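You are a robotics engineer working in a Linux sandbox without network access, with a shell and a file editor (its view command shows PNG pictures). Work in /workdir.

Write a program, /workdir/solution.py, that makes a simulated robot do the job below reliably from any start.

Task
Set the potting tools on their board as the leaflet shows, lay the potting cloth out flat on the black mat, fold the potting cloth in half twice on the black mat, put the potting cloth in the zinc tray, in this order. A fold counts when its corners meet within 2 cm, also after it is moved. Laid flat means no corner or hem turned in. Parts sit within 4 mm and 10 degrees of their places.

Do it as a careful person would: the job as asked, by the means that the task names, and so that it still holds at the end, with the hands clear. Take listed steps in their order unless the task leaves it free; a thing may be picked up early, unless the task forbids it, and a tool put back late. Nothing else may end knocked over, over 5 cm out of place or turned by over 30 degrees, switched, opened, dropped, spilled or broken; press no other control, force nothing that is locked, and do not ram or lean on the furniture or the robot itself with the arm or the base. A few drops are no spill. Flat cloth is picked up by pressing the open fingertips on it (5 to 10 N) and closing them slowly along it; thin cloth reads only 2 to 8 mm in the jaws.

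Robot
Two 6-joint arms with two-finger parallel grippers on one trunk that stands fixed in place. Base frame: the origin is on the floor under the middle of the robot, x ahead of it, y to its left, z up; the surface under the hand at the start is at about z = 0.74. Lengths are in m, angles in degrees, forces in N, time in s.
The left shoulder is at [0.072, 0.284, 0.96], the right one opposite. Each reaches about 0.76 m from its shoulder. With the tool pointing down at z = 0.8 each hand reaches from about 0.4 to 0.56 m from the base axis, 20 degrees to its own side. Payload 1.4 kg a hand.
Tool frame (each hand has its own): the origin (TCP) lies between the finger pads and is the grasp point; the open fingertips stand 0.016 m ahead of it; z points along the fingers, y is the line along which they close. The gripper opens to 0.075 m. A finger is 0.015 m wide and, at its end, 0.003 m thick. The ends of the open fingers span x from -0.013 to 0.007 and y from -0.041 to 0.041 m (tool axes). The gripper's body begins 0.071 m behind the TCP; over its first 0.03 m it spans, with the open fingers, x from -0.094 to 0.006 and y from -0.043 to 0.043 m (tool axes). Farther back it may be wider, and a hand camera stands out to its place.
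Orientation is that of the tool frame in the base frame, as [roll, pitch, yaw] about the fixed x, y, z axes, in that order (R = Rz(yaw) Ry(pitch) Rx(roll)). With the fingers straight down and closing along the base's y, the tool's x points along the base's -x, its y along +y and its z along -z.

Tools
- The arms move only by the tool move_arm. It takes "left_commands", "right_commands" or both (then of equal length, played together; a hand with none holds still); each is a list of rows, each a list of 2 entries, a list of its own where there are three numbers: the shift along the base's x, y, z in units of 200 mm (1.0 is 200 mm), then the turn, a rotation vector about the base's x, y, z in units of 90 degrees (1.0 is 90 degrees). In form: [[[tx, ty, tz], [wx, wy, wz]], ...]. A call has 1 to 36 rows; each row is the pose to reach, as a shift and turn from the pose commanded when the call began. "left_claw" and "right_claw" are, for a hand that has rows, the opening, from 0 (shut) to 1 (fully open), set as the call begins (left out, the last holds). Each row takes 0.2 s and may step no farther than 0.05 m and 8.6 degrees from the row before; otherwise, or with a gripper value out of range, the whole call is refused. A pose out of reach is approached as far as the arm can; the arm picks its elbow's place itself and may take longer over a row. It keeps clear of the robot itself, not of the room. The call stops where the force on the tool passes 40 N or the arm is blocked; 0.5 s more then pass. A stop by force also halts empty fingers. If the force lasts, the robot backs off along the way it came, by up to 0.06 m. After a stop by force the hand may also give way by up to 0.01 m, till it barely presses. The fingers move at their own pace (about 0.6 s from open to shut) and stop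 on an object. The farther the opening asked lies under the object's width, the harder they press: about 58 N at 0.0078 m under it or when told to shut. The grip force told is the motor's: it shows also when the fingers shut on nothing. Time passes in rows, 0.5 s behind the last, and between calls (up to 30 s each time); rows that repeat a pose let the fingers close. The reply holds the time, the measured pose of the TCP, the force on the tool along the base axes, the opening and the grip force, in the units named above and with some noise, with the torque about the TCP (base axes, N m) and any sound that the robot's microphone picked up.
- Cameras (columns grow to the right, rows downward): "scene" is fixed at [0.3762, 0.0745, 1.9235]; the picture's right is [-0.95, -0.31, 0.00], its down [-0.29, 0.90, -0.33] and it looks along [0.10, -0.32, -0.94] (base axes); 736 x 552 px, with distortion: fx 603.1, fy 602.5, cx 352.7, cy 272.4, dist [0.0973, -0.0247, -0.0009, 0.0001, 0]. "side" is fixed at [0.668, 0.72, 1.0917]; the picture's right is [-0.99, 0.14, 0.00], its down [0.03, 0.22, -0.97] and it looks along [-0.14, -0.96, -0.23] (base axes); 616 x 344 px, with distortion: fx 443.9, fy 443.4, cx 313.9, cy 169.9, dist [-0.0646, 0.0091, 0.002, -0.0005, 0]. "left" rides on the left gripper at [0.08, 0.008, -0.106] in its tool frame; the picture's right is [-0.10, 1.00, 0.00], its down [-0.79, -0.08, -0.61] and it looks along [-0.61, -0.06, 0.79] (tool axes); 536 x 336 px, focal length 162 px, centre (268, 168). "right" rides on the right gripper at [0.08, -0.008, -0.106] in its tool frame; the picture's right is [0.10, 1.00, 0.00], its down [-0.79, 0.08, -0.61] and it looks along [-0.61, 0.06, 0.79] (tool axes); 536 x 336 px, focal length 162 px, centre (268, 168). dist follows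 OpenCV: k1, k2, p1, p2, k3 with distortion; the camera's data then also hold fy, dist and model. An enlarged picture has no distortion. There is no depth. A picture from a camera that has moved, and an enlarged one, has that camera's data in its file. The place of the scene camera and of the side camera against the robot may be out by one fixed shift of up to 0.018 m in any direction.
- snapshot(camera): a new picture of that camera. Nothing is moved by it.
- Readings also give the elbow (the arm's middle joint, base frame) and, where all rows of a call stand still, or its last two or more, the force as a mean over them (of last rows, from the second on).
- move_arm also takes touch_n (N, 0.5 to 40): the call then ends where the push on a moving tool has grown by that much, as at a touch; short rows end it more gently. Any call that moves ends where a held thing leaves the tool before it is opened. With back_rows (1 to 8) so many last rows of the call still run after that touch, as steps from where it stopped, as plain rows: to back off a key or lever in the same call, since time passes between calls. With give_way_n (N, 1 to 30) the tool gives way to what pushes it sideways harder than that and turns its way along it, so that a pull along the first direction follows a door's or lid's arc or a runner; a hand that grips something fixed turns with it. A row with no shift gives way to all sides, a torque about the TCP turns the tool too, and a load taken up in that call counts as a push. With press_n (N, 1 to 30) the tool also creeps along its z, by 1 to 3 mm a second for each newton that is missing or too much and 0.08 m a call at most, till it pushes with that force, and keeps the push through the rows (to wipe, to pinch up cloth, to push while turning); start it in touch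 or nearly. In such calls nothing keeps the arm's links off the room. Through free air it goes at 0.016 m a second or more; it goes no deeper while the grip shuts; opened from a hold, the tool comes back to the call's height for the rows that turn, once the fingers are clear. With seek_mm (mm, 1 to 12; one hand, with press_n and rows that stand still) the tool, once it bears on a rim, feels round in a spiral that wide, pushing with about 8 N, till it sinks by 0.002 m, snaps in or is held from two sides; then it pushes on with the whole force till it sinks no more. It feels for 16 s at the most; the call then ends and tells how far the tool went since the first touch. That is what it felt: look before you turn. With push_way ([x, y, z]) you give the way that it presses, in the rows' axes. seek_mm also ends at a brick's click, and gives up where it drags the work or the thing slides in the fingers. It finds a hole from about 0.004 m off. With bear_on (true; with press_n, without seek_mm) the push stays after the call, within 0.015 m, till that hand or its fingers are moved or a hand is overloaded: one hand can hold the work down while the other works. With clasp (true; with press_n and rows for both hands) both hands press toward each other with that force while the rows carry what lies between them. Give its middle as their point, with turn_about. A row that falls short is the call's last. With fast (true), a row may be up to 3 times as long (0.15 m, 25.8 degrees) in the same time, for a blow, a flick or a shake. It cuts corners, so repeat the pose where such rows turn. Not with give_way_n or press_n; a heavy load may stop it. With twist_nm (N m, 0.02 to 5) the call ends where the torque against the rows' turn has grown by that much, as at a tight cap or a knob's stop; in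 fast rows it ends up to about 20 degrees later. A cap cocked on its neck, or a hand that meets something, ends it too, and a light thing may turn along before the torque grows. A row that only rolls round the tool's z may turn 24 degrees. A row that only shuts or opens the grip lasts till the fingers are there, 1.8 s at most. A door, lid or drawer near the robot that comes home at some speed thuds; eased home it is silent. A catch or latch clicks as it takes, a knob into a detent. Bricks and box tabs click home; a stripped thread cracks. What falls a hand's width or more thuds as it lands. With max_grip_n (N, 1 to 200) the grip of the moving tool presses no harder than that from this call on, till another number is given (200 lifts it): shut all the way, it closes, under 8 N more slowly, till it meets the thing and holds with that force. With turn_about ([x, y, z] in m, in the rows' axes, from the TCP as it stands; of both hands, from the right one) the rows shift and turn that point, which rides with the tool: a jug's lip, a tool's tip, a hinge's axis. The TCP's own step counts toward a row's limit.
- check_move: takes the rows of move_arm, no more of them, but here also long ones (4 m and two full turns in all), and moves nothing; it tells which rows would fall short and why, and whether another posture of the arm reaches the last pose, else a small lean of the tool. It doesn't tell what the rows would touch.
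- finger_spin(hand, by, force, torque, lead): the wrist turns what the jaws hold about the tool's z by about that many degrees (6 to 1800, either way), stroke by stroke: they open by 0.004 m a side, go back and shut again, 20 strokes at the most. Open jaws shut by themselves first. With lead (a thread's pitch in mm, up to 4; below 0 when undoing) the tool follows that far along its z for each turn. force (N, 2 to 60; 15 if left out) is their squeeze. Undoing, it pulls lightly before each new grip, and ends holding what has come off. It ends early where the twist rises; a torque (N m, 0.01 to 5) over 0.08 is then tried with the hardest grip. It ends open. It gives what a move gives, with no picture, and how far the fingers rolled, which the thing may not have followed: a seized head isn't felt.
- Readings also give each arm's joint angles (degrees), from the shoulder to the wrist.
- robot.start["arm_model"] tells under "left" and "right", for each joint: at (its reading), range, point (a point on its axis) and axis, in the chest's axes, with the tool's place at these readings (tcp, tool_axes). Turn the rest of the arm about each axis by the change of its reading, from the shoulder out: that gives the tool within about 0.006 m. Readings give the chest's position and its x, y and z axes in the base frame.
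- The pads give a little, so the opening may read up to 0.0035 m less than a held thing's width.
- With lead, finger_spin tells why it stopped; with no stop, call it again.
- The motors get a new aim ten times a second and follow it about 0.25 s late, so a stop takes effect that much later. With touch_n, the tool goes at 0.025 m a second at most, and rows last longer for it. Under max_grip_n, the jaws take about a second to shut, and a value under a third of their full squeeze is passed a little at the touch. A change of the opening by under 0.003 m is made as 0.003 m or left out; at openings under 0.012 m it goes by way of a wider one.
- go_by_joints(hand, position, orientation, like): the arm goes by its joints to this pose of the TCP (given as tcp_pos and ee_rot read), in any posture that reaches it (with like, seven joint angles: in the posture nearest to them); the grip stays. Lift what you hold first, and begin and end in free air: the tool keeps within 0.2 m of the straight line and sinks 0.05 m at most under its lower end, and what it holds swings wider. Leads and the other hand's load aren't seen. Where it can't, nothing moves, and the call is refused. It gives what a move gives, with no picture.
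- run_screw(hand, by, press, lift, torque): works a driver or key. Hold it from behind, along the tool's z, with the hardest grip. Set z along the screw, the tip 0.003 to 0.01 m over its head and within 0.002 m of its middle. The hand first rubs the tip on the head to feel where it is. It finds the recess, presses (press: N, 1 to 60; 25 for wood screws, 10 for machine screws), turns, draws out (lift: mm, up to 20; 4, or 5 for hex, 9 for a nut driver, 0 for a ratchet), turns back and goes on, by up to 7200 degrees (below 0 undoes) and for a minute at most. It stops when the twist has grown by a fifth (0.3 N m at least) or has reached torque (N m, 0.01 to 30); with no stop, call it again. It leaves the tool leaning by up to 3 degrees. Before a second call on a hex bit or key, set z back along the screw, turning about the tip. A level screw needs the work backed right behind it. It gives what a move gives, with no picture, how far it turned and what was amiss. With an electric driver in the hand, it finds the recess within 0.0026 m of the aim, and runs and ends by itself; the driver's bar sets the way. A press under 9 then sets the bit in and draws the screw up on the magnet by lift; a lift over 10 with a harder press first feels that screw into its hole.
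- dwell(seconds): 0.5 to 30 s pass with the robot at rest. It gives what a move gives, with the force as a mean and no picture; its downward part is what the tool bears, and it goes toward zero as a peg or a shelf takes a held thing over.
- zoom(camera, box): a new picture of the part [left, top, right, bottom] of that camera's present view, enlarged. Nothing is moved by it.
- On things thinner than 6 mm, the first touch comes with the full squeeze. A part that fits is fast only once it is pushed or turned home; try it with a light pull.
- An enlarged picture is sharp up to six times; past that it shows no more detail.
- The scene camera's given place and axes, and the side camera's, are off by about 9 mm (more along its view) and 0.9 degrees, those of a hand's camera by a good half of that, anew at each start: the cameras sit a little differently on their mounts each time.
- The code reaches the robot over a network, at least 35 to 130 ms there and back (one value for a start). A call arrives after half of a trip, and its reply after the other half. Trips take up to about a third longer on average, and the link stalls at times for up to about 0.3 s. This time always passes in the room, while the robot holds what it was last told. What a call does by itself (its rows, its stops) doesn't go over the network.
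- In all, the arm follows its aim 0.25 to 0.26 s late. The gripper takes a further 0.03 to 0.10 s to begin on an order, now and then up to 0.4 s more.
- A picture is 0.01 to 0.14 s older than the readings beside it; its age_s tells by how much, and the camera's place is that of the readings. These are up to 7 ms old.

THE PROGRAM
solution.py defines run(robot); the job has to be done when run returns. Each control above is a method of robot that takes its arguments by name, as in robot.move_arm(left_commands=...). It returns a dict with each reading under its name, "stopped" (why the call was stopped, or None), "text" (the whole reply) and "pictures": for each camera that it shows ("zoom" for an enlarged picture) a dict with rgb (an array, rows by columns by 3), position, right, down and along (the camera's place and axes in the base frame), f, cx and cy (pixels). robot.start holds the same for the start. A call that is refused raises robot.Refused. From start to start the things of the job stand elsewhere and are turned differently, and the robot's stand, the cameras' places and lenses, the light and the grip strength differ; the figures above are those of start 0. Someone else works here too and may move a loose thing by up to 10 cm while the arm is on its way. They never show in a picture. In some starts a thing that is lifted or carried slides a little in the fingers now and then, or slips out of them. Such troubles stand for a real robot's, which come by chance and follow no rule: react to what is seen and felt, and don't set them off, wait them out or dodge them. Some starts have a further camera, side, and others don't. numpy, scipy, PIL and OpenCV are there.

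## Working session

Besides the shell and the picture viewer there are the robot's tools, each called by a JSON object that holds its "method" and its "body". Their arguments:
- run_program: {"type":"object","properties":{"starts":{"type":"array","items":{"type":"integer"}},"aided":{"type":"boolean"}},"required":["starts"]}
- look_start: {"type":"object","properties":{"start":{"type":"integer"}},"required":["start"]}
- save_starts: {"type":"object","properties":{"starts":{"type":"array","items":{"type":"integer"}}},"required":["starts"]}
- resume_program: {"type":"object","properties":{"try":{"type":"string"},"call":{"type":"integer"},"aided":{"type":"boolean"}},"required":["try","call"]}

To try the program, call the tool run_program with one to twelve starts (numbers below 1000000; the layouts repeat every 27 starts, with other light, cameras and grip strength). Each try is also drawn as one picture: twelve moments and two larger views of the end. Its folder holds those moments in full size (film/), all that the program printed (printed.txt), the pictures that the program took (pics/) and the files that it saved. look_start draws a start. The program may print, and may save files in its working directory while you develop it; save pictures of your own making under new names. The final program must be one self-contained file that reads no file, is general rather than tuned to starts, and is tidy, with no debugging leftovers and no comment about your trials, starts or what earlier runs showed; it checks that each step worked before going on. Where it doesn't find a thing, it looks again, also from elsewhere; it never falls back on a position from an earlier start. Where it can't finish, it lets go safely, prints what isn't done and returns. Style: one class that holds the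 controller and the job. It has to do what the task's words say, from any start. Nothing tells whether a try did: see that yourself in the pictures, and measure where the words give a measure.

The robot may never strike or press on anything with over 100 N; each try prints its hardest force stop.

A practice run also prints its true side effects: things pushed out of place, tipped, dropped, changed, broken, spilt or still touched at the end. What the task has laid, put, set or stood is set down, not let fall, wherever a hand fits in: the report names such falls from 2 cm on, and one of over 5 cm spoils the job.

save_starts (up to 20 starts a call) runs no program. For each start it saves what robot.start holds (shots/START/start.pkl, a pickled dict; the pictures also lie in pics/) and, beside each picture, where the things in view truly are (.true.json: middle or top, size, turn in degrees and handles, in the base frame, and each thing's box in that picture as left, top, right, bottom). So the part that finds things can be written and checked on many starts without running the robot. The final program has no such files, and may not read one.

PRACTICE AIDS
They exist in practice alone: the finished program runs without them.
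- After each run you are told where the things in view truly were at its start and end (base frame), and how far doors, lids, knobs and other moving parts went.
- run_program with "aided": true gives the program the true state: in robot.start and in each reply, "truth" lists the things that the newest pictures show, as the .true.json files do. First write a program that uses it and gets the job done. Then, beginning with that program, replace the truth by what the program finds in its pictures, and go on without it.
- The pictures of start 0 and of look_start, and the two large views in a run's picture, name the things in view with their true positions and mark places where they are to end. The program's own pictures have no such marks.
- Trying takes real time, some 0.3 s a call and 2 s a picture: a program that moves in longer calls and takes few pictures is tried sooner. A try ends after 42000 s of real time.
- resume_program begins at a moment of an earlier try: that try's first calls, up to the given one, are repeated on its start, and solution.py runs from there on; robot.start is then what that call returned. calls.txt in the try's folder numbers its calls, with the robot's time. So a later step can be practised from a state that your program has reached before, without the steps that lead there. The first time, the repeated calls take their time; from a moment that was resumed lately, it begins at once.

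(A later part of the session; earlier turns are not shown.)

View /workdir/tmp/m.png

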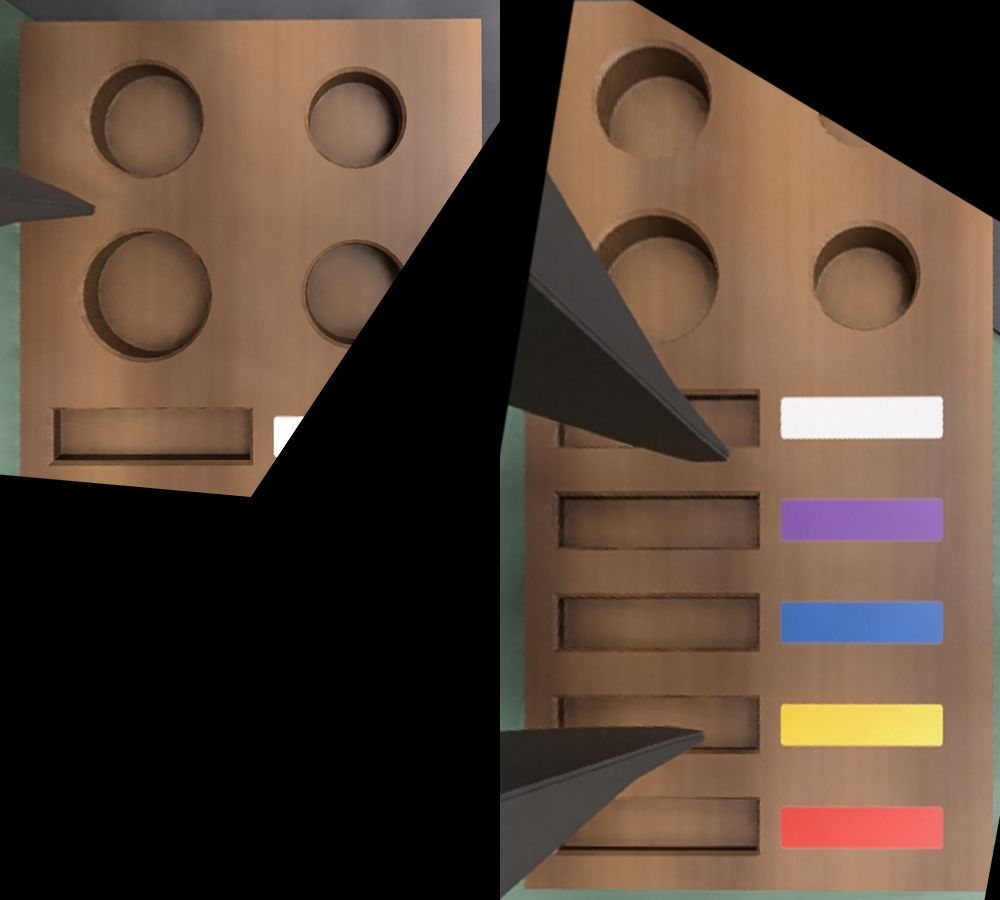

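View /workdir/tmp/m2.png

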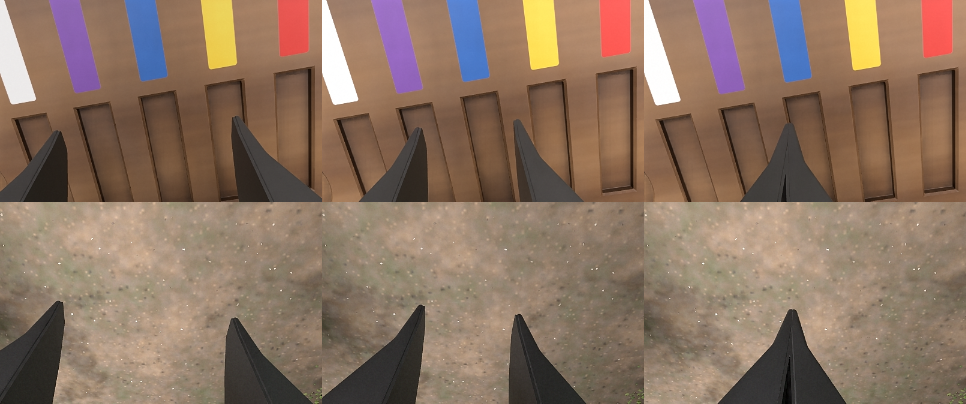

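```bash
cd /workdir; cat > t21.py <<'E'
exec(open('dev.py').read())
L=pickle.load(open('runs/009_start28/log.pkl','rb'))
print(L.keys(), type(L['tray']), type(L['items']))
x=L['items'];print(type(x[0]) if isinstance(x,list) else x.keys())
e=x[0] if isinstance(x,list) else list(x.values())[0]
print([type(a) for a in e] if isinstance(e,(list,tuple)) else e.keys())
E
python3 t21.py; ls runs/009_start28 runs/009_start28/pics | head -60; cat exp/geo.py
```

```text
dict_keys(['sight', 'scene', 'state', 'tray', 'hull', 'items']) <class 'dict'> <class 'list'>
<class 'tuple'>
[<class 'str'>, <class 'dict'>, <class 'dict'>]
runs/009_start28:
calls.txt
dev.txt
film
film.png
log.pkl
pics
printed.txt
solution.py

runs/009_start28/pics:
000_left.json
000_left.png
000_right.json
000_right.png
000_scene.json
000_scene.png
000_side.json
000_side.png
002_scene.json
002_scene.png
005_left.json
005_left.png
007_left.json
007_left.png
010_left.json
010_left.png
012_left.json
012_left.png
015_left.json
015_left.png
017_left.json
017_left.png
020_left.json
020_left.png
022_left.json
022_left.png
025_left.json
025_left.png
029_right.json
029_right.png
032_right.json
032_right.png
034_right.json
034_right.png
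037_right.json
037_right.png
039_right.json
039_right.png
042_right.json
042_right.png
044_right.json
044_right.png
047_right.json
047_right.png
049_right.json
049_right.png
052_scene.json
052_scene.png
053_zoom.json
def box_round(cam,P,margin=8):
    u=project(cam,P);lo=u.min(0)-margin;hi=u.max(0)+margin;h,w=cam.rgb.shape[:2]
    return [max(0,lo[0]),max(0,lo[1]),min(w,hi[0]),min(h,hi[1])]
def run(robot):
    j=PottingJob(robot); D={}
    j.park(); f=j.survey(); m=j.calibrate(); log('miss',m)
    for h in HANDS:
        e=j.errors[h]; log(h,np.degrees(e[:16]),e[16:19]*1e3,np.degrees(e[19:22]),e[22:]*1e3,'band',np.degrees(j.band[h]))
    log('mat',j.mat[:3,3],np.degrees(heading(j.mat[:,0])),'board',j.board[:3,3],np.degrees(heading(j.board[:,0])),'tray',j.tray[:3,3])
    D['sight']=[(s.hand,slim(s.cam),s.from_mat) for s in j.sightings]
    sc=j.picture('scene');D['scene']=slim(sc); D['state']={k:getattr(j,k) for k in ('errors','band','gains','scene_pose','mat','board','tray')}
    D['tray']=slim(j.picture('scene',box_round(sc,apply(j.tray,box_corners([0,0,.04],[.16,.145,.04])))))
    D['hull']=[];D['items']=[]
    h='right'
    for roll,g in ((0,.075),(90,.075),(-90,.075),(0,0),(0,.03)):
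        T=pose(hand_axes(0.3,np.radians(88))@turn([0,0,np.radians(roll)]),[.66,-.15,.97])
        q,sl=j.angles_for(h,T);log('slack',sl)
        j.play({h:j.swing(h,q)},{h:g},still=2,free=True)
        T=j.where(h)
        D['hull'].append((T,j.gap(h),slim(j.picture('scene',box_round(sc,apply(T,box_corners([0,0,-.09],[.11,.11,.11])))))))
    j.set_jaws(h,.075)
    tr=things(robot.start)
    for name in ('air blower','squeeze bottle','sealed powder tub','twine spool','red mini spade','white mini fork','yellow mini rake'):
        c=np.array(tr[name]['centre']);
        for yaw,d in ((.0,.2),(.9,.19)):
            T=pose(hand_axes(yaw+heading(c-SHOULDER[h]),.25),[0,0,0]);cam=T@MOUNT[h]
            p=c-np.r_[direction(yaw+heading(c-SHOULDER[h])),0]*(.11 if 'mini' not in name else -.03);p[2]=.895 if 'mini' not in name else .885
            T[:3,3]=p;q,sl=j.angles_for(h,T)
            if sl<0.05: log('skip',name,yaw);continue
            j.play({h:j.swing(h,q)},still=2,free=True)
            cam=j.picture(h);z=j.picture(h,box_round(cam,box_corners(c,[.035,.035,.065] if 'mini' not in name else [.07,.07,.01])))
            D['items'].append((name,slim(cam),slim(z)))
    pickle.dump(D,open('log.pkl','wb'))
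```

```bash
cd /workdir; cat > t21.py <<'E'
exec(open('dev.py').read())
L=pickle.load(open('runs/009_start28/log.pkl','rb'))
t=truth(28)
print([e[0] for e in L['items']])
rows=[]
for n in ('red mini spade','yellow mini rake','blue mini brush','purple mini dibber','white mini fork'):
    T=flat_pose(*t[n]['centre'][:2],.753,math.radians(t[n]['yaw']))
    best=None
    for e in L['items']:
        c=NS(**e[2]);u=project(c,apply(T,box_corners([0,0,0],[.075,.012,0])))
        if 'mini' in e[0] and in_view(c,u,0).all():
            s=np.ptp(u,axis=0).max()
            if best is None or s>best[0]: best=(s,c)
    ims=[]
    for c in (NS(**L['tray']),best[1] if best else NS(**L['tray'])):
        im=np.ascontiguousarray(ortho(c,T,-.085,.085,-.022,.022,.00022))
        for x in range(-80,81,10):
            cv2.line(im,(int((x+85)/.22),0),(int((x+85)/.22),12),(0,255,255))
        ims.append(im)
    rows.append(np.hstack(ims))
save('tmp/m.png',np.vstack(rows))
E
python3 t21.py
```

```text
['air blower', 'air blower', 'squeeze bottle', 'squeeze bottle', 'sealed powder tub', 'sealed powder tub', 'twine spool', 'twine spool', 'red mini spade', 'red mini spade', 'white mini fork', 'white mini fork', 'yellow mini rake', 'yellow mini rake']
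```

View /workdir/tmp/m.png

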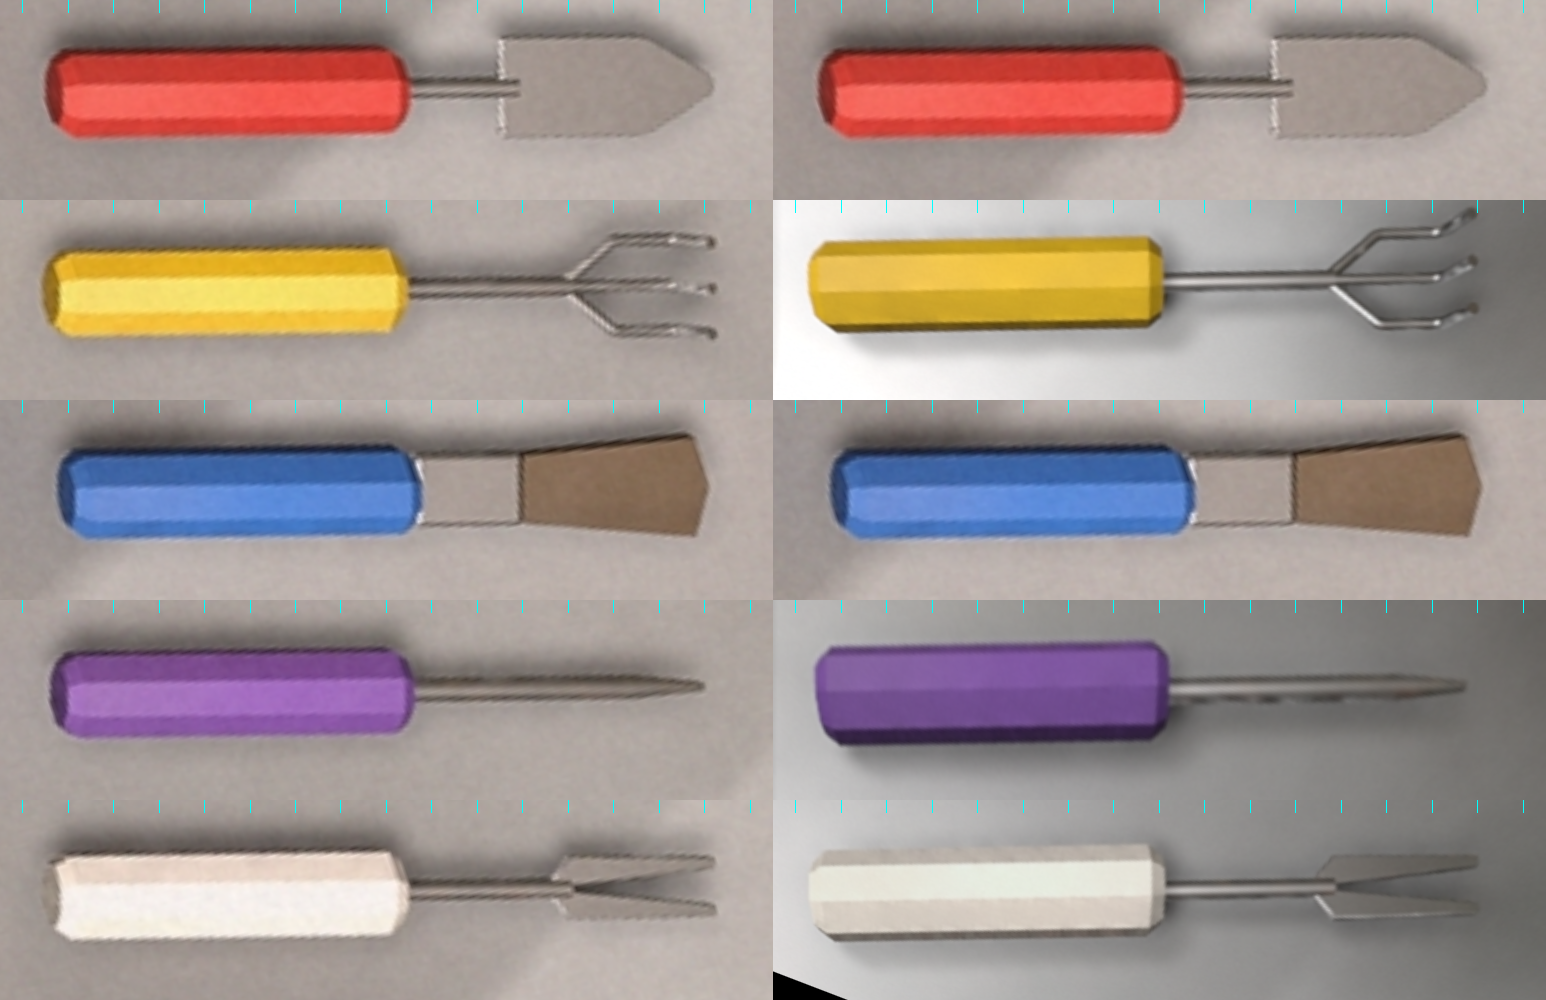

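```bash
cd /workdir; ls runs | tr '\n' ' '; echo; for s in 1 2 5 8 11 13 16 17 20 23 26; do echo "== $s"; head -c 700 runs/022_start$s/dev.txt | head -4; done; ls runs/022_start11/pics | head -50 | tr '\n' ' '; cat exp/d2.py; head -45 runs/022_start11/calls.txt | cut -c1-150
```

```text
003_start0 004_start0 005_start1 006_start1 006_start23 007_start1 008_start1 008_start6 008_start8 009_start28 010_start1 011_start1 012_start1 013_start1 014_start1 014_start13 014_start16 014_start26 015_start1 016_start1 017_start1 018_start1 019_start1 020_start1 021_start1 022_start1 022_start11 022_start13 022_start16 022_start17 022_start2 022_start20 022_start23 022_start26 022_start5 023_start1 024_start2 025_start2 026_start2 027_start2 028_start2 029_start2 030_start1 
== 1
calib 2.540028301163892
CHECKPOINT  call 41 clock 79.4
ROUND 0 0.2 [[339, 162, 743], [428, 92, 743], [546, 12, 743], [366, 131, 770]] t 79
   moved right [-1. -0.] own 1.0
== 2
calib 2.7226559716545755
CHECKPOINT  call 41 clock 79.2
ROUND 0 0.18 [[261, 248, 748], [362, 195, 743], [501, 137, 744], [282, 238, 779]] t 79
   moved left [ 4. -0.] own 0.2
== 5
calib 2.927983294783426
CHECKPOINT  call 41 clock 77.6
ROUND 0 0.2 [[289, 140, 751], [339, 56, 743], [389, -115, 743], [301, 125, 767]] t 78
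   moved right [-1.  2.] own 0.9
== 8
== 11
calib 6.662966525596939
CHECKPOINT  call 41 clock 80.6
ROUND 0 0.18 [[363, 236, 753], [424, 151, 743], [502, 17, 743], [423, 231, 748]] t 81
   moved right [1. 1.] own 0.4
== 13
calib 2.168867640315358
CHECKPOINT  call 41 clock 77.3
ROUND 0 0.22 [[340, 112, 747], [425, 8, 743], [529, -88, 743], [390, 84, 769]] t 77
   moved right [0. 3.] own 0.7
== 16
calib 2.708596608211855
CHECKPOINT  call 41 clock 78.3
ROUND 0 0.19 [[386, 1, 750], [437, -94, 743], [509, -230, 746], [403, -24, 778]] t 78
   moved right [-1.  2.] own 0.8
== 17
calib 5.971331885980087
CHECKPOINT  call 41 clock 87.0
ROUND 0 0.19 [[425, 60, 743], [491, -26, 743], [563, -165, 743], [447, 42, 751]] t 87
   moved right [-2.  2.] own 0.0
== 20
calib 1.6446997532256726
CHECKPOINT  call 41 clock 75.2
ROUND 0 0.19 [[308, 91, 743], [370, 5, 743], [441, -151, 743], [339, 66, 752]] t 75
   moved left [ 1. -2.] own 0.5
== 23
calib 3.5147804542938554
CHECKPOINT  call 41 clock 75.5
ROUND 0 0.2 [[358, 98, 749], [441, 23, 743], [541, -96, 743], [409, 55, 782]] t 76
   moved left [-1.  1.] own 0.9
== 26
calib 2.371600465478053
CHECKPOINT  call 41 clock 82.1
ROUND 0 0.19 [[461, 36, 744], [549, -60, 743], [640, -163, 743], [507, 6, 772]] t 82
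   moved right [-1.  3.] own 0.7
000_left.json 000_left.png 000_right.json 000_right.png 000_scene.json 000_scene.png 000_side.json 000_side.png 002_scene.json 002_scene.png 005_left.json 005_left.png 007_left.json 007_left.png 010_left.json 010_left.png 012_left.json 012_left.png 015_left.json 015_left.png 017_left.json 017_left.png 020_left.json 020_left.png 022_left.json 022_left.png 025_left.json 025_left.png 029_right.json 029_right.png 031_right.json 031_right.png 034_right.json 034_right.png 036_right.json 036_right.png 039_right.json 039_right.png 041_right.json 041_right.png 044_right.json 044_right.png 046_right.json 046_right.png 049_right.json 049_right.png 053_zoom.json 053_zoom.png 054_zoom.json 054_zoom.png def run(robot):
    j=PottingJob(Counted(robot))
    j.park(); j.survey(); m=j.calibrate(); j.dev_things=tray_things(j); log('calib',m.max()); checkpoint(j)
    rng=np.random.default_rng(0);trailing=None;fails=0
    for k in range(6):
        v=j.look_at_cloth();t=j.robot.truth['potting cloth'];keep_view(j,v,k)
        done=t['lies_open']>.96 and sum(c.own>.5 for c in v.corners)>=4
        g=None if done or k==5 else j.choose_grips(v,trailing,rng,.05+.15*fails)
        if g: v.marks=[x.point for x in g.values()]
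        frame(draw_view(v,true_corners(j)),'%d %.2f %.2f'%(k,t['lies_open'],v.share))
        log('ROUND',k,t['lies_open'],np.round(true_corners(j)*1e3).astype(int).tolist(),'t %.0f'%j.reading['clock'])
        if done or k==5: break
        trailing=j.spread_once(v,g) if g else None
        fails=fails+1 if trailing is None else 0
        j.park();checkpoint(j)
    times(j)
1 4.0 s move_arm
2 4.1 s snapshot
3 11.3 s move_arm
4 11.4 s snapshot
5 13.8 s move_arm
6 13.9 s snapshot
7 17.6 s move_arm
8 17.6 s snapshot
9 20.4 s move_arm
10 20.4 s snapshot
11 24.9 s move_arm
12 24.9 s snapshot
13 28.1 s move_arm
14 28.2 s snapshot
15 30.7 s move_arm
16 30.8 s snapshot
17 34.0 s move_arm
18 34.1 s snapshot
19 38.1 s move_arm
20 38.1 s snapshot
21 42.8 s move_arm
22 46.7 s move_arm
23 46.8 s snapshot
24 51.2 s move_arm
25 51.2 s snapshot
26 53.6 s move_arm
27 53.7 s snapshot
28 56.5 s move_arm
29 56.6 s snapshot
30 58.8 s move_arm
31 58.9 s snapshot
32 62.1 s move_arm
33 62.1 s snapshot
34 66.3 s move_arm
35 66.4 s snapshot
36 69.4 s move_arm
37 69.5 s snapshot
38 71.5 s move_arm
39 71.6 s snapshot
40 77.0 s move_arm
41 80.6 s dwell
42 80.7 s zoom
43 81.1 s zoom
44 87.3 s move_arm
45 88.5 s move_armhead: cannot open 'runs/022_start8/dev.txt' for reading: No such file or directory
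```

```bash
cd /workdir; cat > t22.py <<'E'
exec(open('mock.py').read())
for i in range(27):
    t=layout(i)
    if 'tool board' not in t: print(i,'no board');continue
    B=TT(t['tool board'],BOARD_Z)
    P=apply(B,[[.041,.136,0],[-.043,.136,0],[.041,.066,0],[-.043,.066,0]]+[[-.04,y,0] for y in TAGS.values()])
    d={h:np.linalg.norm((P-SHOULDER[h])[:,:2],axis=1) for h in HANDS}
    h=min(HANDS,key=lambda h:d[h].mean())
    rel=[round(math.degrees(wrap(2*(heading(B[:,0])-heading(p-SHOULDER[h])))/2)) for p in P[[4,8]]]
    s='%2d board %s wells %s slots %s axis off %s'%(i,h[0],np.round(d[h][:4],2),np.round(d[h][[4,8]],2),rel)
    if 'zinc tray' in t and 'twine spool' in t and 'red mini spade' in t:
        U=np.array([t[n]['centre'] for n in t if n in('air blower','squeeze bottle','twine spool','sealed powder tub')]);M=np.array([apply(TT(t[n]),[-.033,0,0]) for n in t if 'mini' in n])
        g=min(HANDS,key=lambda h:norm(U.mean(0)-SHOULDER[h]));du=np.linalg.norm((U-SHOULDER[g])[:,:2],axis=1);dm=np.linalg.norm((M-SHOULDER[g])[:,:2],axis=1)
        rel=[round(math.degrees(wrap(2*(math.radians(t['red mini spade']['yaw'])-heading(p-SHOULDER[g])))/2)) for p in M]
        s+=' | tray %s up %.2f-%.2f tools %.2f-%.2f off %d..%d'%(g[0],du.min(),du.max(),dm.min(),dm.max(),min(rel),max(rel))
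    print(s)
E
python3 t22.py
```

```text
 0 board r wells [0.84 0.8  0.78 0.74] slots [0.69 0.56] axis off [-58, -49] | tray r up 0.33-0.53 tools 0.43-0.60 off -59..-44
 1 board l wells [0.42 0.49 0.39 0.46] slots [0.44 0.43] axis off [15, -6] | tray r up 0.54-0.57 tools 0.37-0.42 off -27..4
 2 board l wells [0.51 0.49 0.45 0.42] slots [0.37 0.22] axis off [-78, -69] | tray r up 0.34-0.46 tools 0.50-0.59 off -35..-13
 3 board l wells [0.21 0.26 0.26 0.31] slots [0.36 0.49] axis off [-55, -66] | tray r up 0.39-0.41 tools 0.55-0.57 off -9..13
 4 board l wells [0.52 0.45 0.49 0.41] slots [0.39 0.37] axis off [-19, 5] | tray r up 0.38-0.59 tools 0.36-0.57 off 85..87
 5 board l wells [0.45 0.41 0.39 0.35] slots [0.3  0.19] axis off [-56, -27] | tray r up 0.30-0.50 tools 0.43-0.58 off 34..52
 6 board l wells [0.4  0.41 0.33 0.34] slots [0.28 0.14] axis off [75, 56]
 7 board l wells [0.4  0.34 0.45 0.4 ] slots [0.44 0.59] axis off [59, 67] | tray r up 0.35-0.55 tools 0.29-0.51 off 85..87
 8 board l wells [0.28 0.33 0.22 0.29] slots [0.26 0.25] axis off [23, -14]
 9 board l wells [0.39 0.48 0.41 0.49] slots [0.51 0.59] axis off [-24, -38] | tray r up 0.36-0.55 tools 0.30-0.51 off 83..86
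10 board l wells [0.53 0.46 0.5  0.42] slots [0.4  0.38] axis off [-19, 4] | tray r up 0.32-0.54 tools 0.38-0.58 off 56..68
11 board l wells [0.43 0.51 0.4  0.48] slots [0.46 0.46] axis off [12, -8] | tray r up 0.33-0.50 tools 0.48-0.60 off -43..-24
12 board l wells [0.21 0.25 0.28 0.31] slots [0.36 0.51] axis off [-65, -72] | tray r up 0.26-0.46 tools 0.38-0.53 off 35..55
13 board l wells [0.52 0.5  0.46 0.43] slots [0.38 0.23] axis off [-72, -59] | tray r up 0.46-0.49 tools 0.29-0.35 off -33..5
14 board l wells [0.47 0.39 0.46 0.37] slots [0.37 0.41] axis off [0, 23] | tray r up 0.39-0.61 tools 0.39-0.60 off 79..83
15 board l wells [0.58 0.53 0.53 0.47] slots [0.43 0.34] axis off [-45, -25] | tray r up 0.46-0.59 tools 0.32-0.48 off 39..59
16 board l wells [0.27 0.2  0.31 0.24] slots [0.29 0.43] axis off [53, 66] | tray r up 0.29-0.32 tools 0.46-0.48 off -10..16
17 board l wells [0.52 0.54 0.45 0.48] slots [0.43 0.29] axis off [64, 50] | tray r up 0.39-0.58 tools 0.50-0.66 off -55..-41
18 board l wells [0.31 0.25 0.36 0.31] slots [0.36 0.5 ] axis off [61, 70] | tray r up 0.21-0.43 tools 0.23-0.43 off -77..-64
19 board l wells [0.58 0.53 0.52 0.47] slots [0.43 0.32] axis off [-49, -30]
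20 board l wells [0.42 0.34 0.41 0.32] slots [0.33 0.37] axis off [5, 30] | tray r up 0.40-0.46 tools 0.57-0.60 off -1..20
21 board l wells [0.42 0.5  0.44 0.52] slots [0.54 0.63] axis off [-28, -41] | tray r up 0.35-0.55 tools 0.30-0.52 off 87..88
22 board l wells [0.55 0.48 0.51 0.44] slots [0.42 0.37] axis off [-26, -3] | tray r up 0.39-0.59 tools 0.35-0.57 off 89..90
23 board l wells [0.53 0.45 0.52 0.43] slots [0.43 0.44] axis off [-5, 16] | tray r up 0.55-0.57 tools 0.39-0.41 off -13..18
24 board l wells [0.53 0.5  0.46 0.43] slots [0.38 0.24] axis off [-67, -53] | tray r up 0.31-0.34 tools 0.47-0.49 off -8..17
25 board l wells [0.63 0.65 0.57 0.59] slots [0.53 0.39] axis off [68, 60] | tray r up 0.38-0.60 tools 0.45-0.64 off -68..-57
26 board l wells [0.38 0.46 0.4  0.48] slots [0.5  0.58] axis off [-24, -38] | tray r up 0.51-0.54 tools 0.35-0.38 off -10..24
```

```bash
cd /workdir; cat > t23.py <<'E'
exec(open('mock.py').read())
def replay(run,verbose=True):
    files=sorted(glob.glob(run+'/pics/*.png'))
    ck=pickle.load(open(run+'/ck_41.pkl','rb'))
    s=int(run.split('start')[1]);t=layout(s)
    print('==',s,'mat',ck['mat'][:2,3]-t['black mat']['top'][:2],'board',ck['board'][:2,3]-t['tool board']['centre'][:2],round(math.degrees(wrap(heading(ck['board'][:,0])-math.radians(t['tool board']['yaw']))),1),
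      'tray',ck['tray'][:2,3]-t['zinc tray']['centre'][:2] if 'zinc tray' in t else None)
    for h in HANDS:
        e=ck['errors'][h];print(h,np.round(np.degrees(e[:16]),1),np.round(e[16:19]*1e3),np.round(np.degrees(e[19:22]),1),np.round(e[22:]*1e3,1))
    return ck,files
for s in (1,2,5,11,13,16,17,20,23,26): replay('runs/022_start%d'%s)
ims=[]
for s in (11,17):
    ck,files=replay('runs/022_start%d'%s)
    c=load(files[4]);c.T=ck['scene_pose'];im=c.rgb.copy()
    dots(im,project(c,apply(ck['mat'],MAT_EDGES[0].points)))
    for e in board_edges(c,ck['board']): dots(im,project(c,apply(ck['board'],e.points)),(255,0,255))
    ims.append(im)
save('tmp/m.png',np.hstack(ims))
E
python3 t23.py
```

```text
== 1 mat [-0.0018 -0.0033] board [-0.0003 -0.0027] 0.0 tray [-0.0033 -0.0038]
left [ 0.7 -0.3  1.2 -0.5  2.4 -0.4 -0.1  0.   0.   0.  -0.2 -0.2  1.7  0.3  0.6 -2. ] [ 1. -5.  4.] [-0.2  0.2 -0.2] [ 1.6  5.2 -0.8]
right [-0.3 -0.3  0.1  2.   1.9 -3.6  0.  -0.1 -0.  -0.1 -0.1  0.   3.1  1.1  3.8 -0.2] [ 2.  6. -2.] [-0.  -0.1 -0.6] [-5.1  6.  -8.7]
== 2 mat [-0.0037  0.0024] board [-0.0073  0.0026] 0.1 tray [-0.0018  0.0021]
left [-0.6  0.1  0.6  2.4  0.3 -1.9 -0.  -0.   0.   0.1 -0.  -0.1  0.8  0.1  1.4 -0.3] [ 7. -2. -3.] [ 0.2 -0.8  0. ] [ 0.5  3.2 -7.9]
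right [ 0.1  0.7 -1.3  0.9  0.5 -2.3  0.1 -0.   0.  -0.1 -0.1 -0.   1.5  0.2  1.8 -2.7] [-5.  1. -0.] [-0.1 -0.2 -0.2] [ 1.   0.7 -1.3]
== 5 mat [0.0053 0.0014] board [0.0001 0.0008] 0.6 tray [0.0174 0.0064]
left [-0.4  0.1  0.7  0.5  1.6  1.1 -0.   0.   0.  -0.  -0.1 -0.   1.7 -0.6 -2.3 -3.3] [ 5. -4. -0.] [ 0.1 -0.5 -0. ] [ 6.  -0.9 -7.1]
right [ 0.6 -0.1 -1.  -1.8  0.9 -2.3  0.1  0.   0.  -0.1 -0.  -0.1  1.5  0.3 -0.3 -2.8] [-3.  1. -6.] [-0.3 -0.5 -0.1] [-2.7 -1.5  0.4]
== 11 mat [-0.0163 -0.0019] board [-0.0153 -0.0008] -0.5 tray [-0.0163  0.0025]
left [ 0.3 -0.3  0.9  3.5  2.9  0.7 -0.  -0.  -0.  -0.1 -0.2 -0.2  0.6 -0.4 -1.2 -1.6] [-1. -6. -0.] [ 0.2 -0.2 -0. ] [ 7.6 -0.4 -1.8]
right [-1.1  0.7  0.   6.7 -1.3 -1.4  0.1 -0.   0.   0.1 -0.1 -0.1  3.   0.6  6.4 -1.9] [ 5. -0. -0.] [ 0.2  0.1 -0.2] [-3.4  1.6  5.7]
== 13 mat [ 0.0026 -0.003 ] board [ 0.0055 -0.0023] -0.1 tray [ 0.0021 -0.0038]
left [ 0.7  0.4 -0.2 -1.4  0.6 -0.5 -0.1 -0.   0.  -0.   0.1 -0.2  0.9 -0.7 -0.5  1.1] [-1. -1. -2.] [-0.3 -0.4 -0. ] [-3.   1.3  2.2]
right [-0.5  0.1  0.3  1.1  0.4 -1.5  0.  -0.1 -0.  -0.   0.1 -0.1  2.1  0.2  0.3  0.2] [ 5.  1. -2.] [0.1 0.2 0. ] [-5.6 -3.2  3.2]
== 16 mat [0.0016 0.0006] board [0.0002 0.0017] 0.7 tray [ 0.0072 -0.0009]
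left [-0.5  0.1  0.4  1.4 -0.6 -5.4 -0.  -0.1 -0.   0.   0.1 -0.1  1.6  1.7  5.8  2.6] [ 7. -2. -2.] [ 0.4 -0.2  0.5] [ 5.  -0.1 -2.5]
right [-0.3  0.1 -0.2 -0.9 -0.9  0.6 -0.  -0.   0.  -0.1 -0.1 -0.1  1.7  0.8  2.3 -1. ] [-3. -1.  0.] [ 0.4 -0.  -0. ] [ 1.7  1.6 -1. ]
== 17 mat [-0.0141  0.0094] board [-0.0199  0.0102] 1.0 tray [-0.0036  0.0153]
left [-1.   0.1  0.2  5.5  0.5 -0.1 -0.  -0.1  0.  -0.  -0.2 -0.   2.   0.8  7.4 -0.8] [ 3.  0. -4.] [ 0.1  0.2 -0. ] [-2.   0.6  5.1]
right [ 0.6 -0.3  1.   0.9 -1.6 -3.  -0.  -0.1  0.  -0.  -0.   0.   2.2  0.1  1.  -1.1] [-2.  3. -1.] [-0.1 -0.4 -0.4] [-3.2  1.9  1.7]
== 20 mat [0.0046 0.0044] board [0.0031 0.0056] 0.4 tray [0.0084 0.0049]
left [-0.4 -0.  -0.2 -0.1  1.6  0.4 -0.1 -0.1  0.1 -0.1 -0.1 -0.1  3.4  0.8  2.6  1.4] [ 1. -1.  0.] [0.  0.2 0.2] [ 7.9 -3.5 -5. ]
right [ 0.8  0.2 -0.3 -1.9  1.   1.8  0.1  0.   0.  -0.  -0.1 -0.   1.3 -0.2  0.2 -0.8] [-1.  1. -1.] [-0.1  0.4 -0.2] [6.6 6.3 0.8]
== 23 mat [-0.0071  0.0014] board [-0.0088  0.002 ] 0.1 tray [-0.0042  0.0053]
left [ 0.2 -0.5  1.   1.6  1.4 -3.9 -0.  -0.1  0.  -0.1 -0.1 -0.2  2.  -0.2 -0.6 -2.6] [ 2. -3. -0.] [ 0.3 -0.   0.4] [ 3.7 -0.5  2.2]
right [-0.7  0.1  1.8 -0.4 -0.5  2.8 -0.  -0.1 -0.1 -0.   0.   0.   1.5  1.5  2.6 -1. ] [-1.  2.  5.] [-0.2  0.2  0.1] [  0.7   3.6 -12.4]
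== 26 mat [ 0.0041 -0.0016] board [ 0.0057 -0.0003] 0.3 tray [ 0.0051 -0.0037]
left [-0.  -0.  -0.6 -2.4 -1.2  3.4 -0.  -0.   0.  -0.1 -0.1 -0.2  1.9  1.   3.8  1.5] [-8.  5. -1.] [-0.5 -0.2 -0.1] [ 0.5 -4.7 -3.6]
right [-0.4 -0.2  0.5 -0.  -0.7  0.5 -0.   0.  -0.   0.1  0.1 -0.   1.9  0.9  3.  -1.3] [ 6. -1. -2.] [ 0.  -0.7 -0. ] [0.5 2.  8.1]
== 11 mat [-0.0163 -0.0019] board [-0.0153 -0.0008] -0.5 tray [-0.0163  0.0025]
left [ 0.3 -0.3  0.9  3.5  2.9  0.7 -0.  -0.  -0.  -0.1 -0.2 -0.2  0.6 -0.4 -1.2 -1.6] [-1. -6. -0.] [ 0.2 -0.2 -0. ] [ 7.6 -0.4 -1.8]
right [-1.1  0.7  0.   6.7 -1.3 -1.4  0.1 -0.   0.   0.1 -0.1 -0.1  3.   0.6  6.4 -1.9] [ 5. -0. -0.] [ 0.2  0.1 -0.2] [-3.4  1.6  5.7]
== 17 mat [-0.0141  0.0094] board [-0.0199  0.0102] 1.0 tray [-0.0036  0.0153]
left [-1.   0.1  0.2  5.5  0.5 -0.1 -0.  -0.1  0.  -0.  -0.2 -0.   2.   0.8  7.4 -0.8] [ 3.  0. -4.] [ 0.1  0.2 -0. ] [-2.   0.6  5.1]
right [ 0.6 -0.3  1.   0.9 -1.6 -3.  -0.  -0.1  0.  -0.  -0.   0.   2.2  0.1  1.  -1.1] [-2.  3. -1.] [-0.1 -0.4 -0.4] [-3.2  1.9  1.7]
```

View /workdir/tmp/m.png

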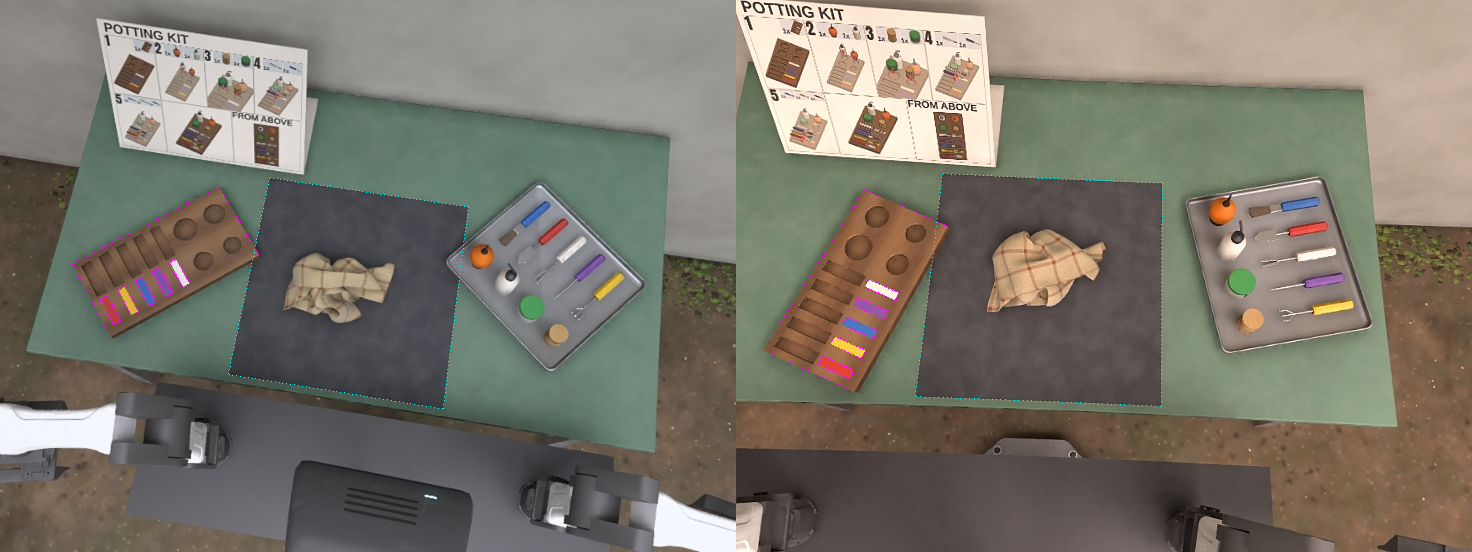

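```bash
cd /workdir; cat > t24.py <<'E'
exec(open('mock.py').read())
class Replay:
    class Refused(Exception): pass
    def __init__(s,run):
        s.files=sorted(glob.glob(run+'/pics/*.png'));s.start=start(int(run.split('start')[1]));s.k=4
    def pic(s,f):
        d=json.load(open(f[:-4]+'.json')); d['rgb']=np.array(Image.open(f).convert('RGB'));return d
    def snapshot(s,camera):
        while camera not in s.files[s.k].split('/')[-1]: s.k+=1
        s.k+=1;return {'pictures':{camera:s.pic(s.files[s.k-1])}}
def go(run):
    r=Replay(run);j=PottingJob(r);rd=dict(r.start)
    for h in HANDS:
        T=tool_pose(h,PARKED);rd[h+'_tcp_pos']=T[:3,3];rd[h+'_ee_rot']=Rotation.from_matrix(T[:3,:3]).as_euler('xyz',degrees=True)
    j.reading=rd;j.survey();j.play=lambda *a,**k:None;j.park=lambda *a:None;j.learn_friction=lambda h:None;j.calibration_poses=lambda h,n:[PARKED]*9
    return j,j.calibrate()
if __name__=='__main__':
  ims=[]
  for s in (11,17):
    j,m=go('runs/022_start%d'%s);t=layout(s);print(s,j.mat[:2,3]-t['black mat']['top'][:2])
    for x,e in zip(j.sightings,m):
        model=true_pose(x.hand,j.errors[x.hand],x.angles,x.sense)@true_mount(x.hand,j.errors[x.hand]);seen=j.mat@x.from_mat
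        print(x.hand,'%.1f'%e,x.fit.good,'%.2f'%x.fit.share,np.round(np.degrees(x.fit.v[:3]),1),np.round(x.fit.v[3:]*1e3),'res',np.round(np.degrees(turn_of(model@inverse(seen))),1),np.round((model-seen)[:3,3]*1e3),np.round(np.degrees(x.angles)))
        if e>3:
            im=x.cam.rgb.copy();dots(im,project(moved_camera(x.cam,seen),apply(j.mat,MAT_EDGES[0].points)));dots(im,project(moved_camera(x.cam,model),apply(j.mat,MAT_EDGES[0].points)),(255,0,255));ims.append(im)
  ims=ims[:6];ims+=[0*ims[0]]*(-len(ims)%3)
  save('tmp/m.png',np.vstack([np.hstack(ims[i:i+3]) for i in range(0,len(ims),3)]))
E
python3 t24.py
```

```text
11 [-0.0168 -0.0017]
left 3.4 461 0.80 [-1.5  4.4  2. ] [ -6. -35.  -4.] res [ 0.7  0.2 -0.5] [ 1. -1.  2.] [-38. -23. 128.  47.  77. -77.]
left 1.4 251 0.87 [1.1 4.5 0.7] [ -6. -30.   3.] res [ 0.2  0.2 -0. ] [-1. -1.  1.] [-16.   5.  94.  70.  60. -35.]
left 1.3 159 0.72 [3.1 2.6 2. ] [ -1. -21.   0.] res [ 0.1  0.3 -0.2] [ 1.  1. -0.] [ 23.  -5. 124.  24.  98. -76.]
left 2.8 85 0.89 [ 3.3 -1.4  1.7] [-7. -6. -5.] res [ 1.6  2.1 -1.1] [18. -8. 10.] [ 49.  26.  72.  77.  75. -71.]
left 2.4 160 0.95 [2.6 3.6 0.7] [ -6. -34.   4.] res [ 0.3 -0.3  0.2] [ 2. -0.  0.] [  5.  45.  46.  75. 101.   7.]
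left 2.9 135 0.55 [5.4 0.5 0.5] [  0. -29.  -1.] res [-0.6  0.5  0.2] [ 1. -0.  2.] [41. 25. 86. 64. 67. 53.]
left 2.1 142 0.26 [3.6 2.3 0.9] [  2. -34.  -8.] res [0.1 0.3 0.6] [ 1. -1.  0.] [ 21. -19. 134.  41.  82.  79.]
left 1.3 135 0.89 [ 4.2 -1.1  0.6] [  1. -19.  -3.] res [-0.1  0.1  0.2] [ 1. -1. -2.] [ 63.  27.  71.  66. 122.  49.]
left 1.0 168 0.35 [2.  4.2 0.5] [  6. -42.   2.] res [ 0.1  0.5 -0. ] [ 3. -0. -1.] [-12.  44.  54.  78.  58.  66.]
right 1.9 113 0.82 [ 4.   3.2 -0.7] [ -7. -17.   8.] res [0.6 1.7 1. ] [23. -6.  2.] [-32.  -3. 108.  74.  57.  10.]
right 2.6 151 0.26 [-2.7  7.   0.4] [ 10. -36.  -5.] res [-0.3  0.7  0.4] [ 4.  0. -2.] [ 26.  26.  77.  56. 103. -42.]
right 2.6 73 0.13 [-7.1  2.5 -0.1] [  0. -16. -22.] res [0.7 2.8 0.8] [ 21. -19.  11.] [ 55.   2. 112.  37. 116. -66.]
right 2.0 209 0.36 [0.2 6.7 0.3] [  3. -25.  -7.] res [0.4 0.  0.1] [-2.  1. -1.] [  2.   0. 107.  54.  57. -71.]
right 6.9 215 0.41 [-2.8  7.2  1. ] [-12. -30. -16.] res [ 0.4 -0.3 -0.6] [17. -6. -4.] [ 26.  45.  39.  79.  64. -88.]
right 1.8 192 0.38 [-8.1  4.5  0.8] [ 23. -44.  -2.] res [ 0.2 -0.1 -0.3] [0. 1. 1.] [ 65.  41.  49.  68. 121.   8.]
right 2.3 88 0.86 [-0.8  4.4  1. ] [-11. -39. -13.] res [-0.   3.4 -0.3] [25.  2.  6.] [15. 19. 88. 60. 80. 80.]
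right 1.1 127 0.79 [-4.8  6.5  0.3] [  5. -42.  -2.] res [-0.   0.2  0.4] [ 7. -2.  1.] [ 41. -23. 123.  51. 110.  44.]
right 1.2 122 0.85 [-6.8  5.5  0.4] [ 17. -49.  -8.] res [0.2 0.  0.1] [ 2. -0.  1.] [ 58.  13.  96.  56. 114.  83.]
17 [-0.0141  0.0092]
left 1.6 355 0.58 [-0.5  5.8  1. ] [-0. 14.  1.] res [ 0.   0.3 -0.2] [-1. -0. -1.] [ -9.  -9. 105.  74. 101. -23.]
left 2.4 344 0.88 [1.1 6.3 1. ] [-5. 16.  1.] res [-0.2 -0.  -0.2] [ 1.  0. -3.] [  2.  17.  80.  71.  61. -34.]
left 6.1 168 0.87 [-0.4  6.4  0.6] [-17.  18.  -3.] res [0.4 0.5 0.3] [15.  0. -1.] [-4. 47. 36. 76. 88. -5.]
left 2.3 186 0.89 [5.8 3.8 0.4] [  9.  31. -17.] res [-0.1 -0.1  0.5] [ 3. -0.  2.] [ 55.  44.  40.  64. 104.  62.]
left 2.0 416 0.87 [2.4 5.3 0.8] [  1.  23. -10.] res [-0.5  0.4 -0. ] [1. 1. 2.] [15. 21. 76. 80. 92. 74.]
left 1.9 353 0.66 [1.9 5.6 0.7] [  4.  19. -13.] res [-0.2  0.3  0.2] [0. 0. 3.] [ 13. -18. 124.  48.  74.  65.]
left 1.5 419 0.76 [4.4 4.4 1.2] [ 6. 24.  2.] res [-0.3 -0.  -0.3] [0. 1. 1.] [ 40.  -6. 120.  59. 125.  -6.]
left 5.9 50 0.34 [2.4 1.5 2.3] [-8.  3. -0.] res [ 2.5  2.2 -1.5] [14. 22. -8.] [ 47.  28.  69.  82.  90. -80.]
left 1.5 414 0.81 [0.1 6.1 0.8] [ -6.  10. -15.] res [-0.1  0.   0.2] [-1.  1.  1.] [ -8. -27. 127.  57.  61. -86.]
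right 2.2 334 0.58 [ 0.6 -0.3  3.6] [ 5. 23. -3.] res [-0.1  0.2  0.4] [ 2. -0. -2.] [-16.  -0. 103.  50.  65. -68.]
right 1.6 258 0.68 [0.  1.5 4.1] [ 5. 15. -5.] res [-0.4  0.2  0.1] [-0.  0.  1.] [ -2. -29. 134.  38. 101. -23.]
right 3.0 422 0.79 [ 0.4 -0.3  3.3] [ 1. 15. -5.] res [0.7 0.5 0.1] [ 1. -2.  2.] [36. 16. 99. 52. 60. 21.]
right 1.7 145 0.92 [-0.8  1.6  4.3] [ 2. 15. -2.] res [-0.2  0.3 -0.1] [ 2. -1. -1.] [ 20.  34.  59.  57. 103.   2.]
right 1.2 222 0.79 [ 0.9 -0.6  3.3] [ 6. 19. -4.] res [-0.1  0.2  0.1] [-0. -0. -0.] [ -8.  56.  34.  69.  57. -15.]
right 2.7 164 0.29 [-2.3  2.3  3.7] [  2.  21. -10.] res [0.5 0.5 0.2] [2. 0. 2.] [ 50.  18. 102.  42. 117. -75.]
right 2.3 119 0.97 [ 1.3 -0.5  3.3] [ 2. 16.  0.] res [-0.3 -0.1 -0. ] [-5.  0. -3.] [-15.  24.  85.  67.  62.  72.]
right 1.1 162 0.94 [-1.9  0.8  4. ] [-5.  9. -8.] res [ 0.2  0.3 -0.2] [1. 1. 2.] [ 34. -29. 127.  48. 102.  86.]
right 3.4 448 0.85 [-3.2  0.9  4. ] [-2.  6. -9.] res [ 0.4  0.2 -0.2] [1. 0. 5.] [ 66.  33.  70.  55. 114.  81.]
```

```bash
cd /workdir; cat > t25.py <<'E'
exec(open('mock.py').read())
ims=[]
def finger_points(gap,s):
    return np.array([[x,s*(gap/2+y),z] for z,back,thick in FINGER[:4] for x in (back,0.007) for y in (0,thick)])
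for s in (1,11,17):
  st=start(s);print(s,st['chest position'],st['chest axes'])
  row=[]
  for h in HANDS:
    cams=[load(f) for f in sorted(glob.glob('runs/022_start%d/pics/*_%s.png'%(s,h)))[1:10]]
    mx=np.max([c.rgb for c in cams],0)
    cam=moved_camera(cams[0],MOUNT[h]);k=6;x0,y0=205,110
    im=cv2.resize(mx[y0:y0+55,x0:x0+126],None,fx=k,fy=k,interpolation=cv2.INTER_CUBIC)
    for sg in (1,-1): dots(im,(project(cam,finger_points(.075,sg))-[x0,y0]+.5)*k-.5,r=1)
    row.append(im)
  ims.append(np.hstack(row))
save('tmp/m.png',np.vstack(ims))
E
python3 t25.py
```

```text
1 [0.0001, -0.0001, 0.9601] [[1.0, 0.0, 0.0], [0.0, 1.0, 0.0], [0.0, 0.0, 1.0]]
11 [-0.0002, 0.0001, 0.9601] [[1.0, 0.0, 0.0], [0.0, 1.0, 0.0], [0.0, 0.0, 1.0]]
17 [-0.0002, 0.0002, 0.96] [[1.0, 0.0, 0.0], [0.0, 1.0, 0.0], [0.0, 0.0, 1.0]]
```

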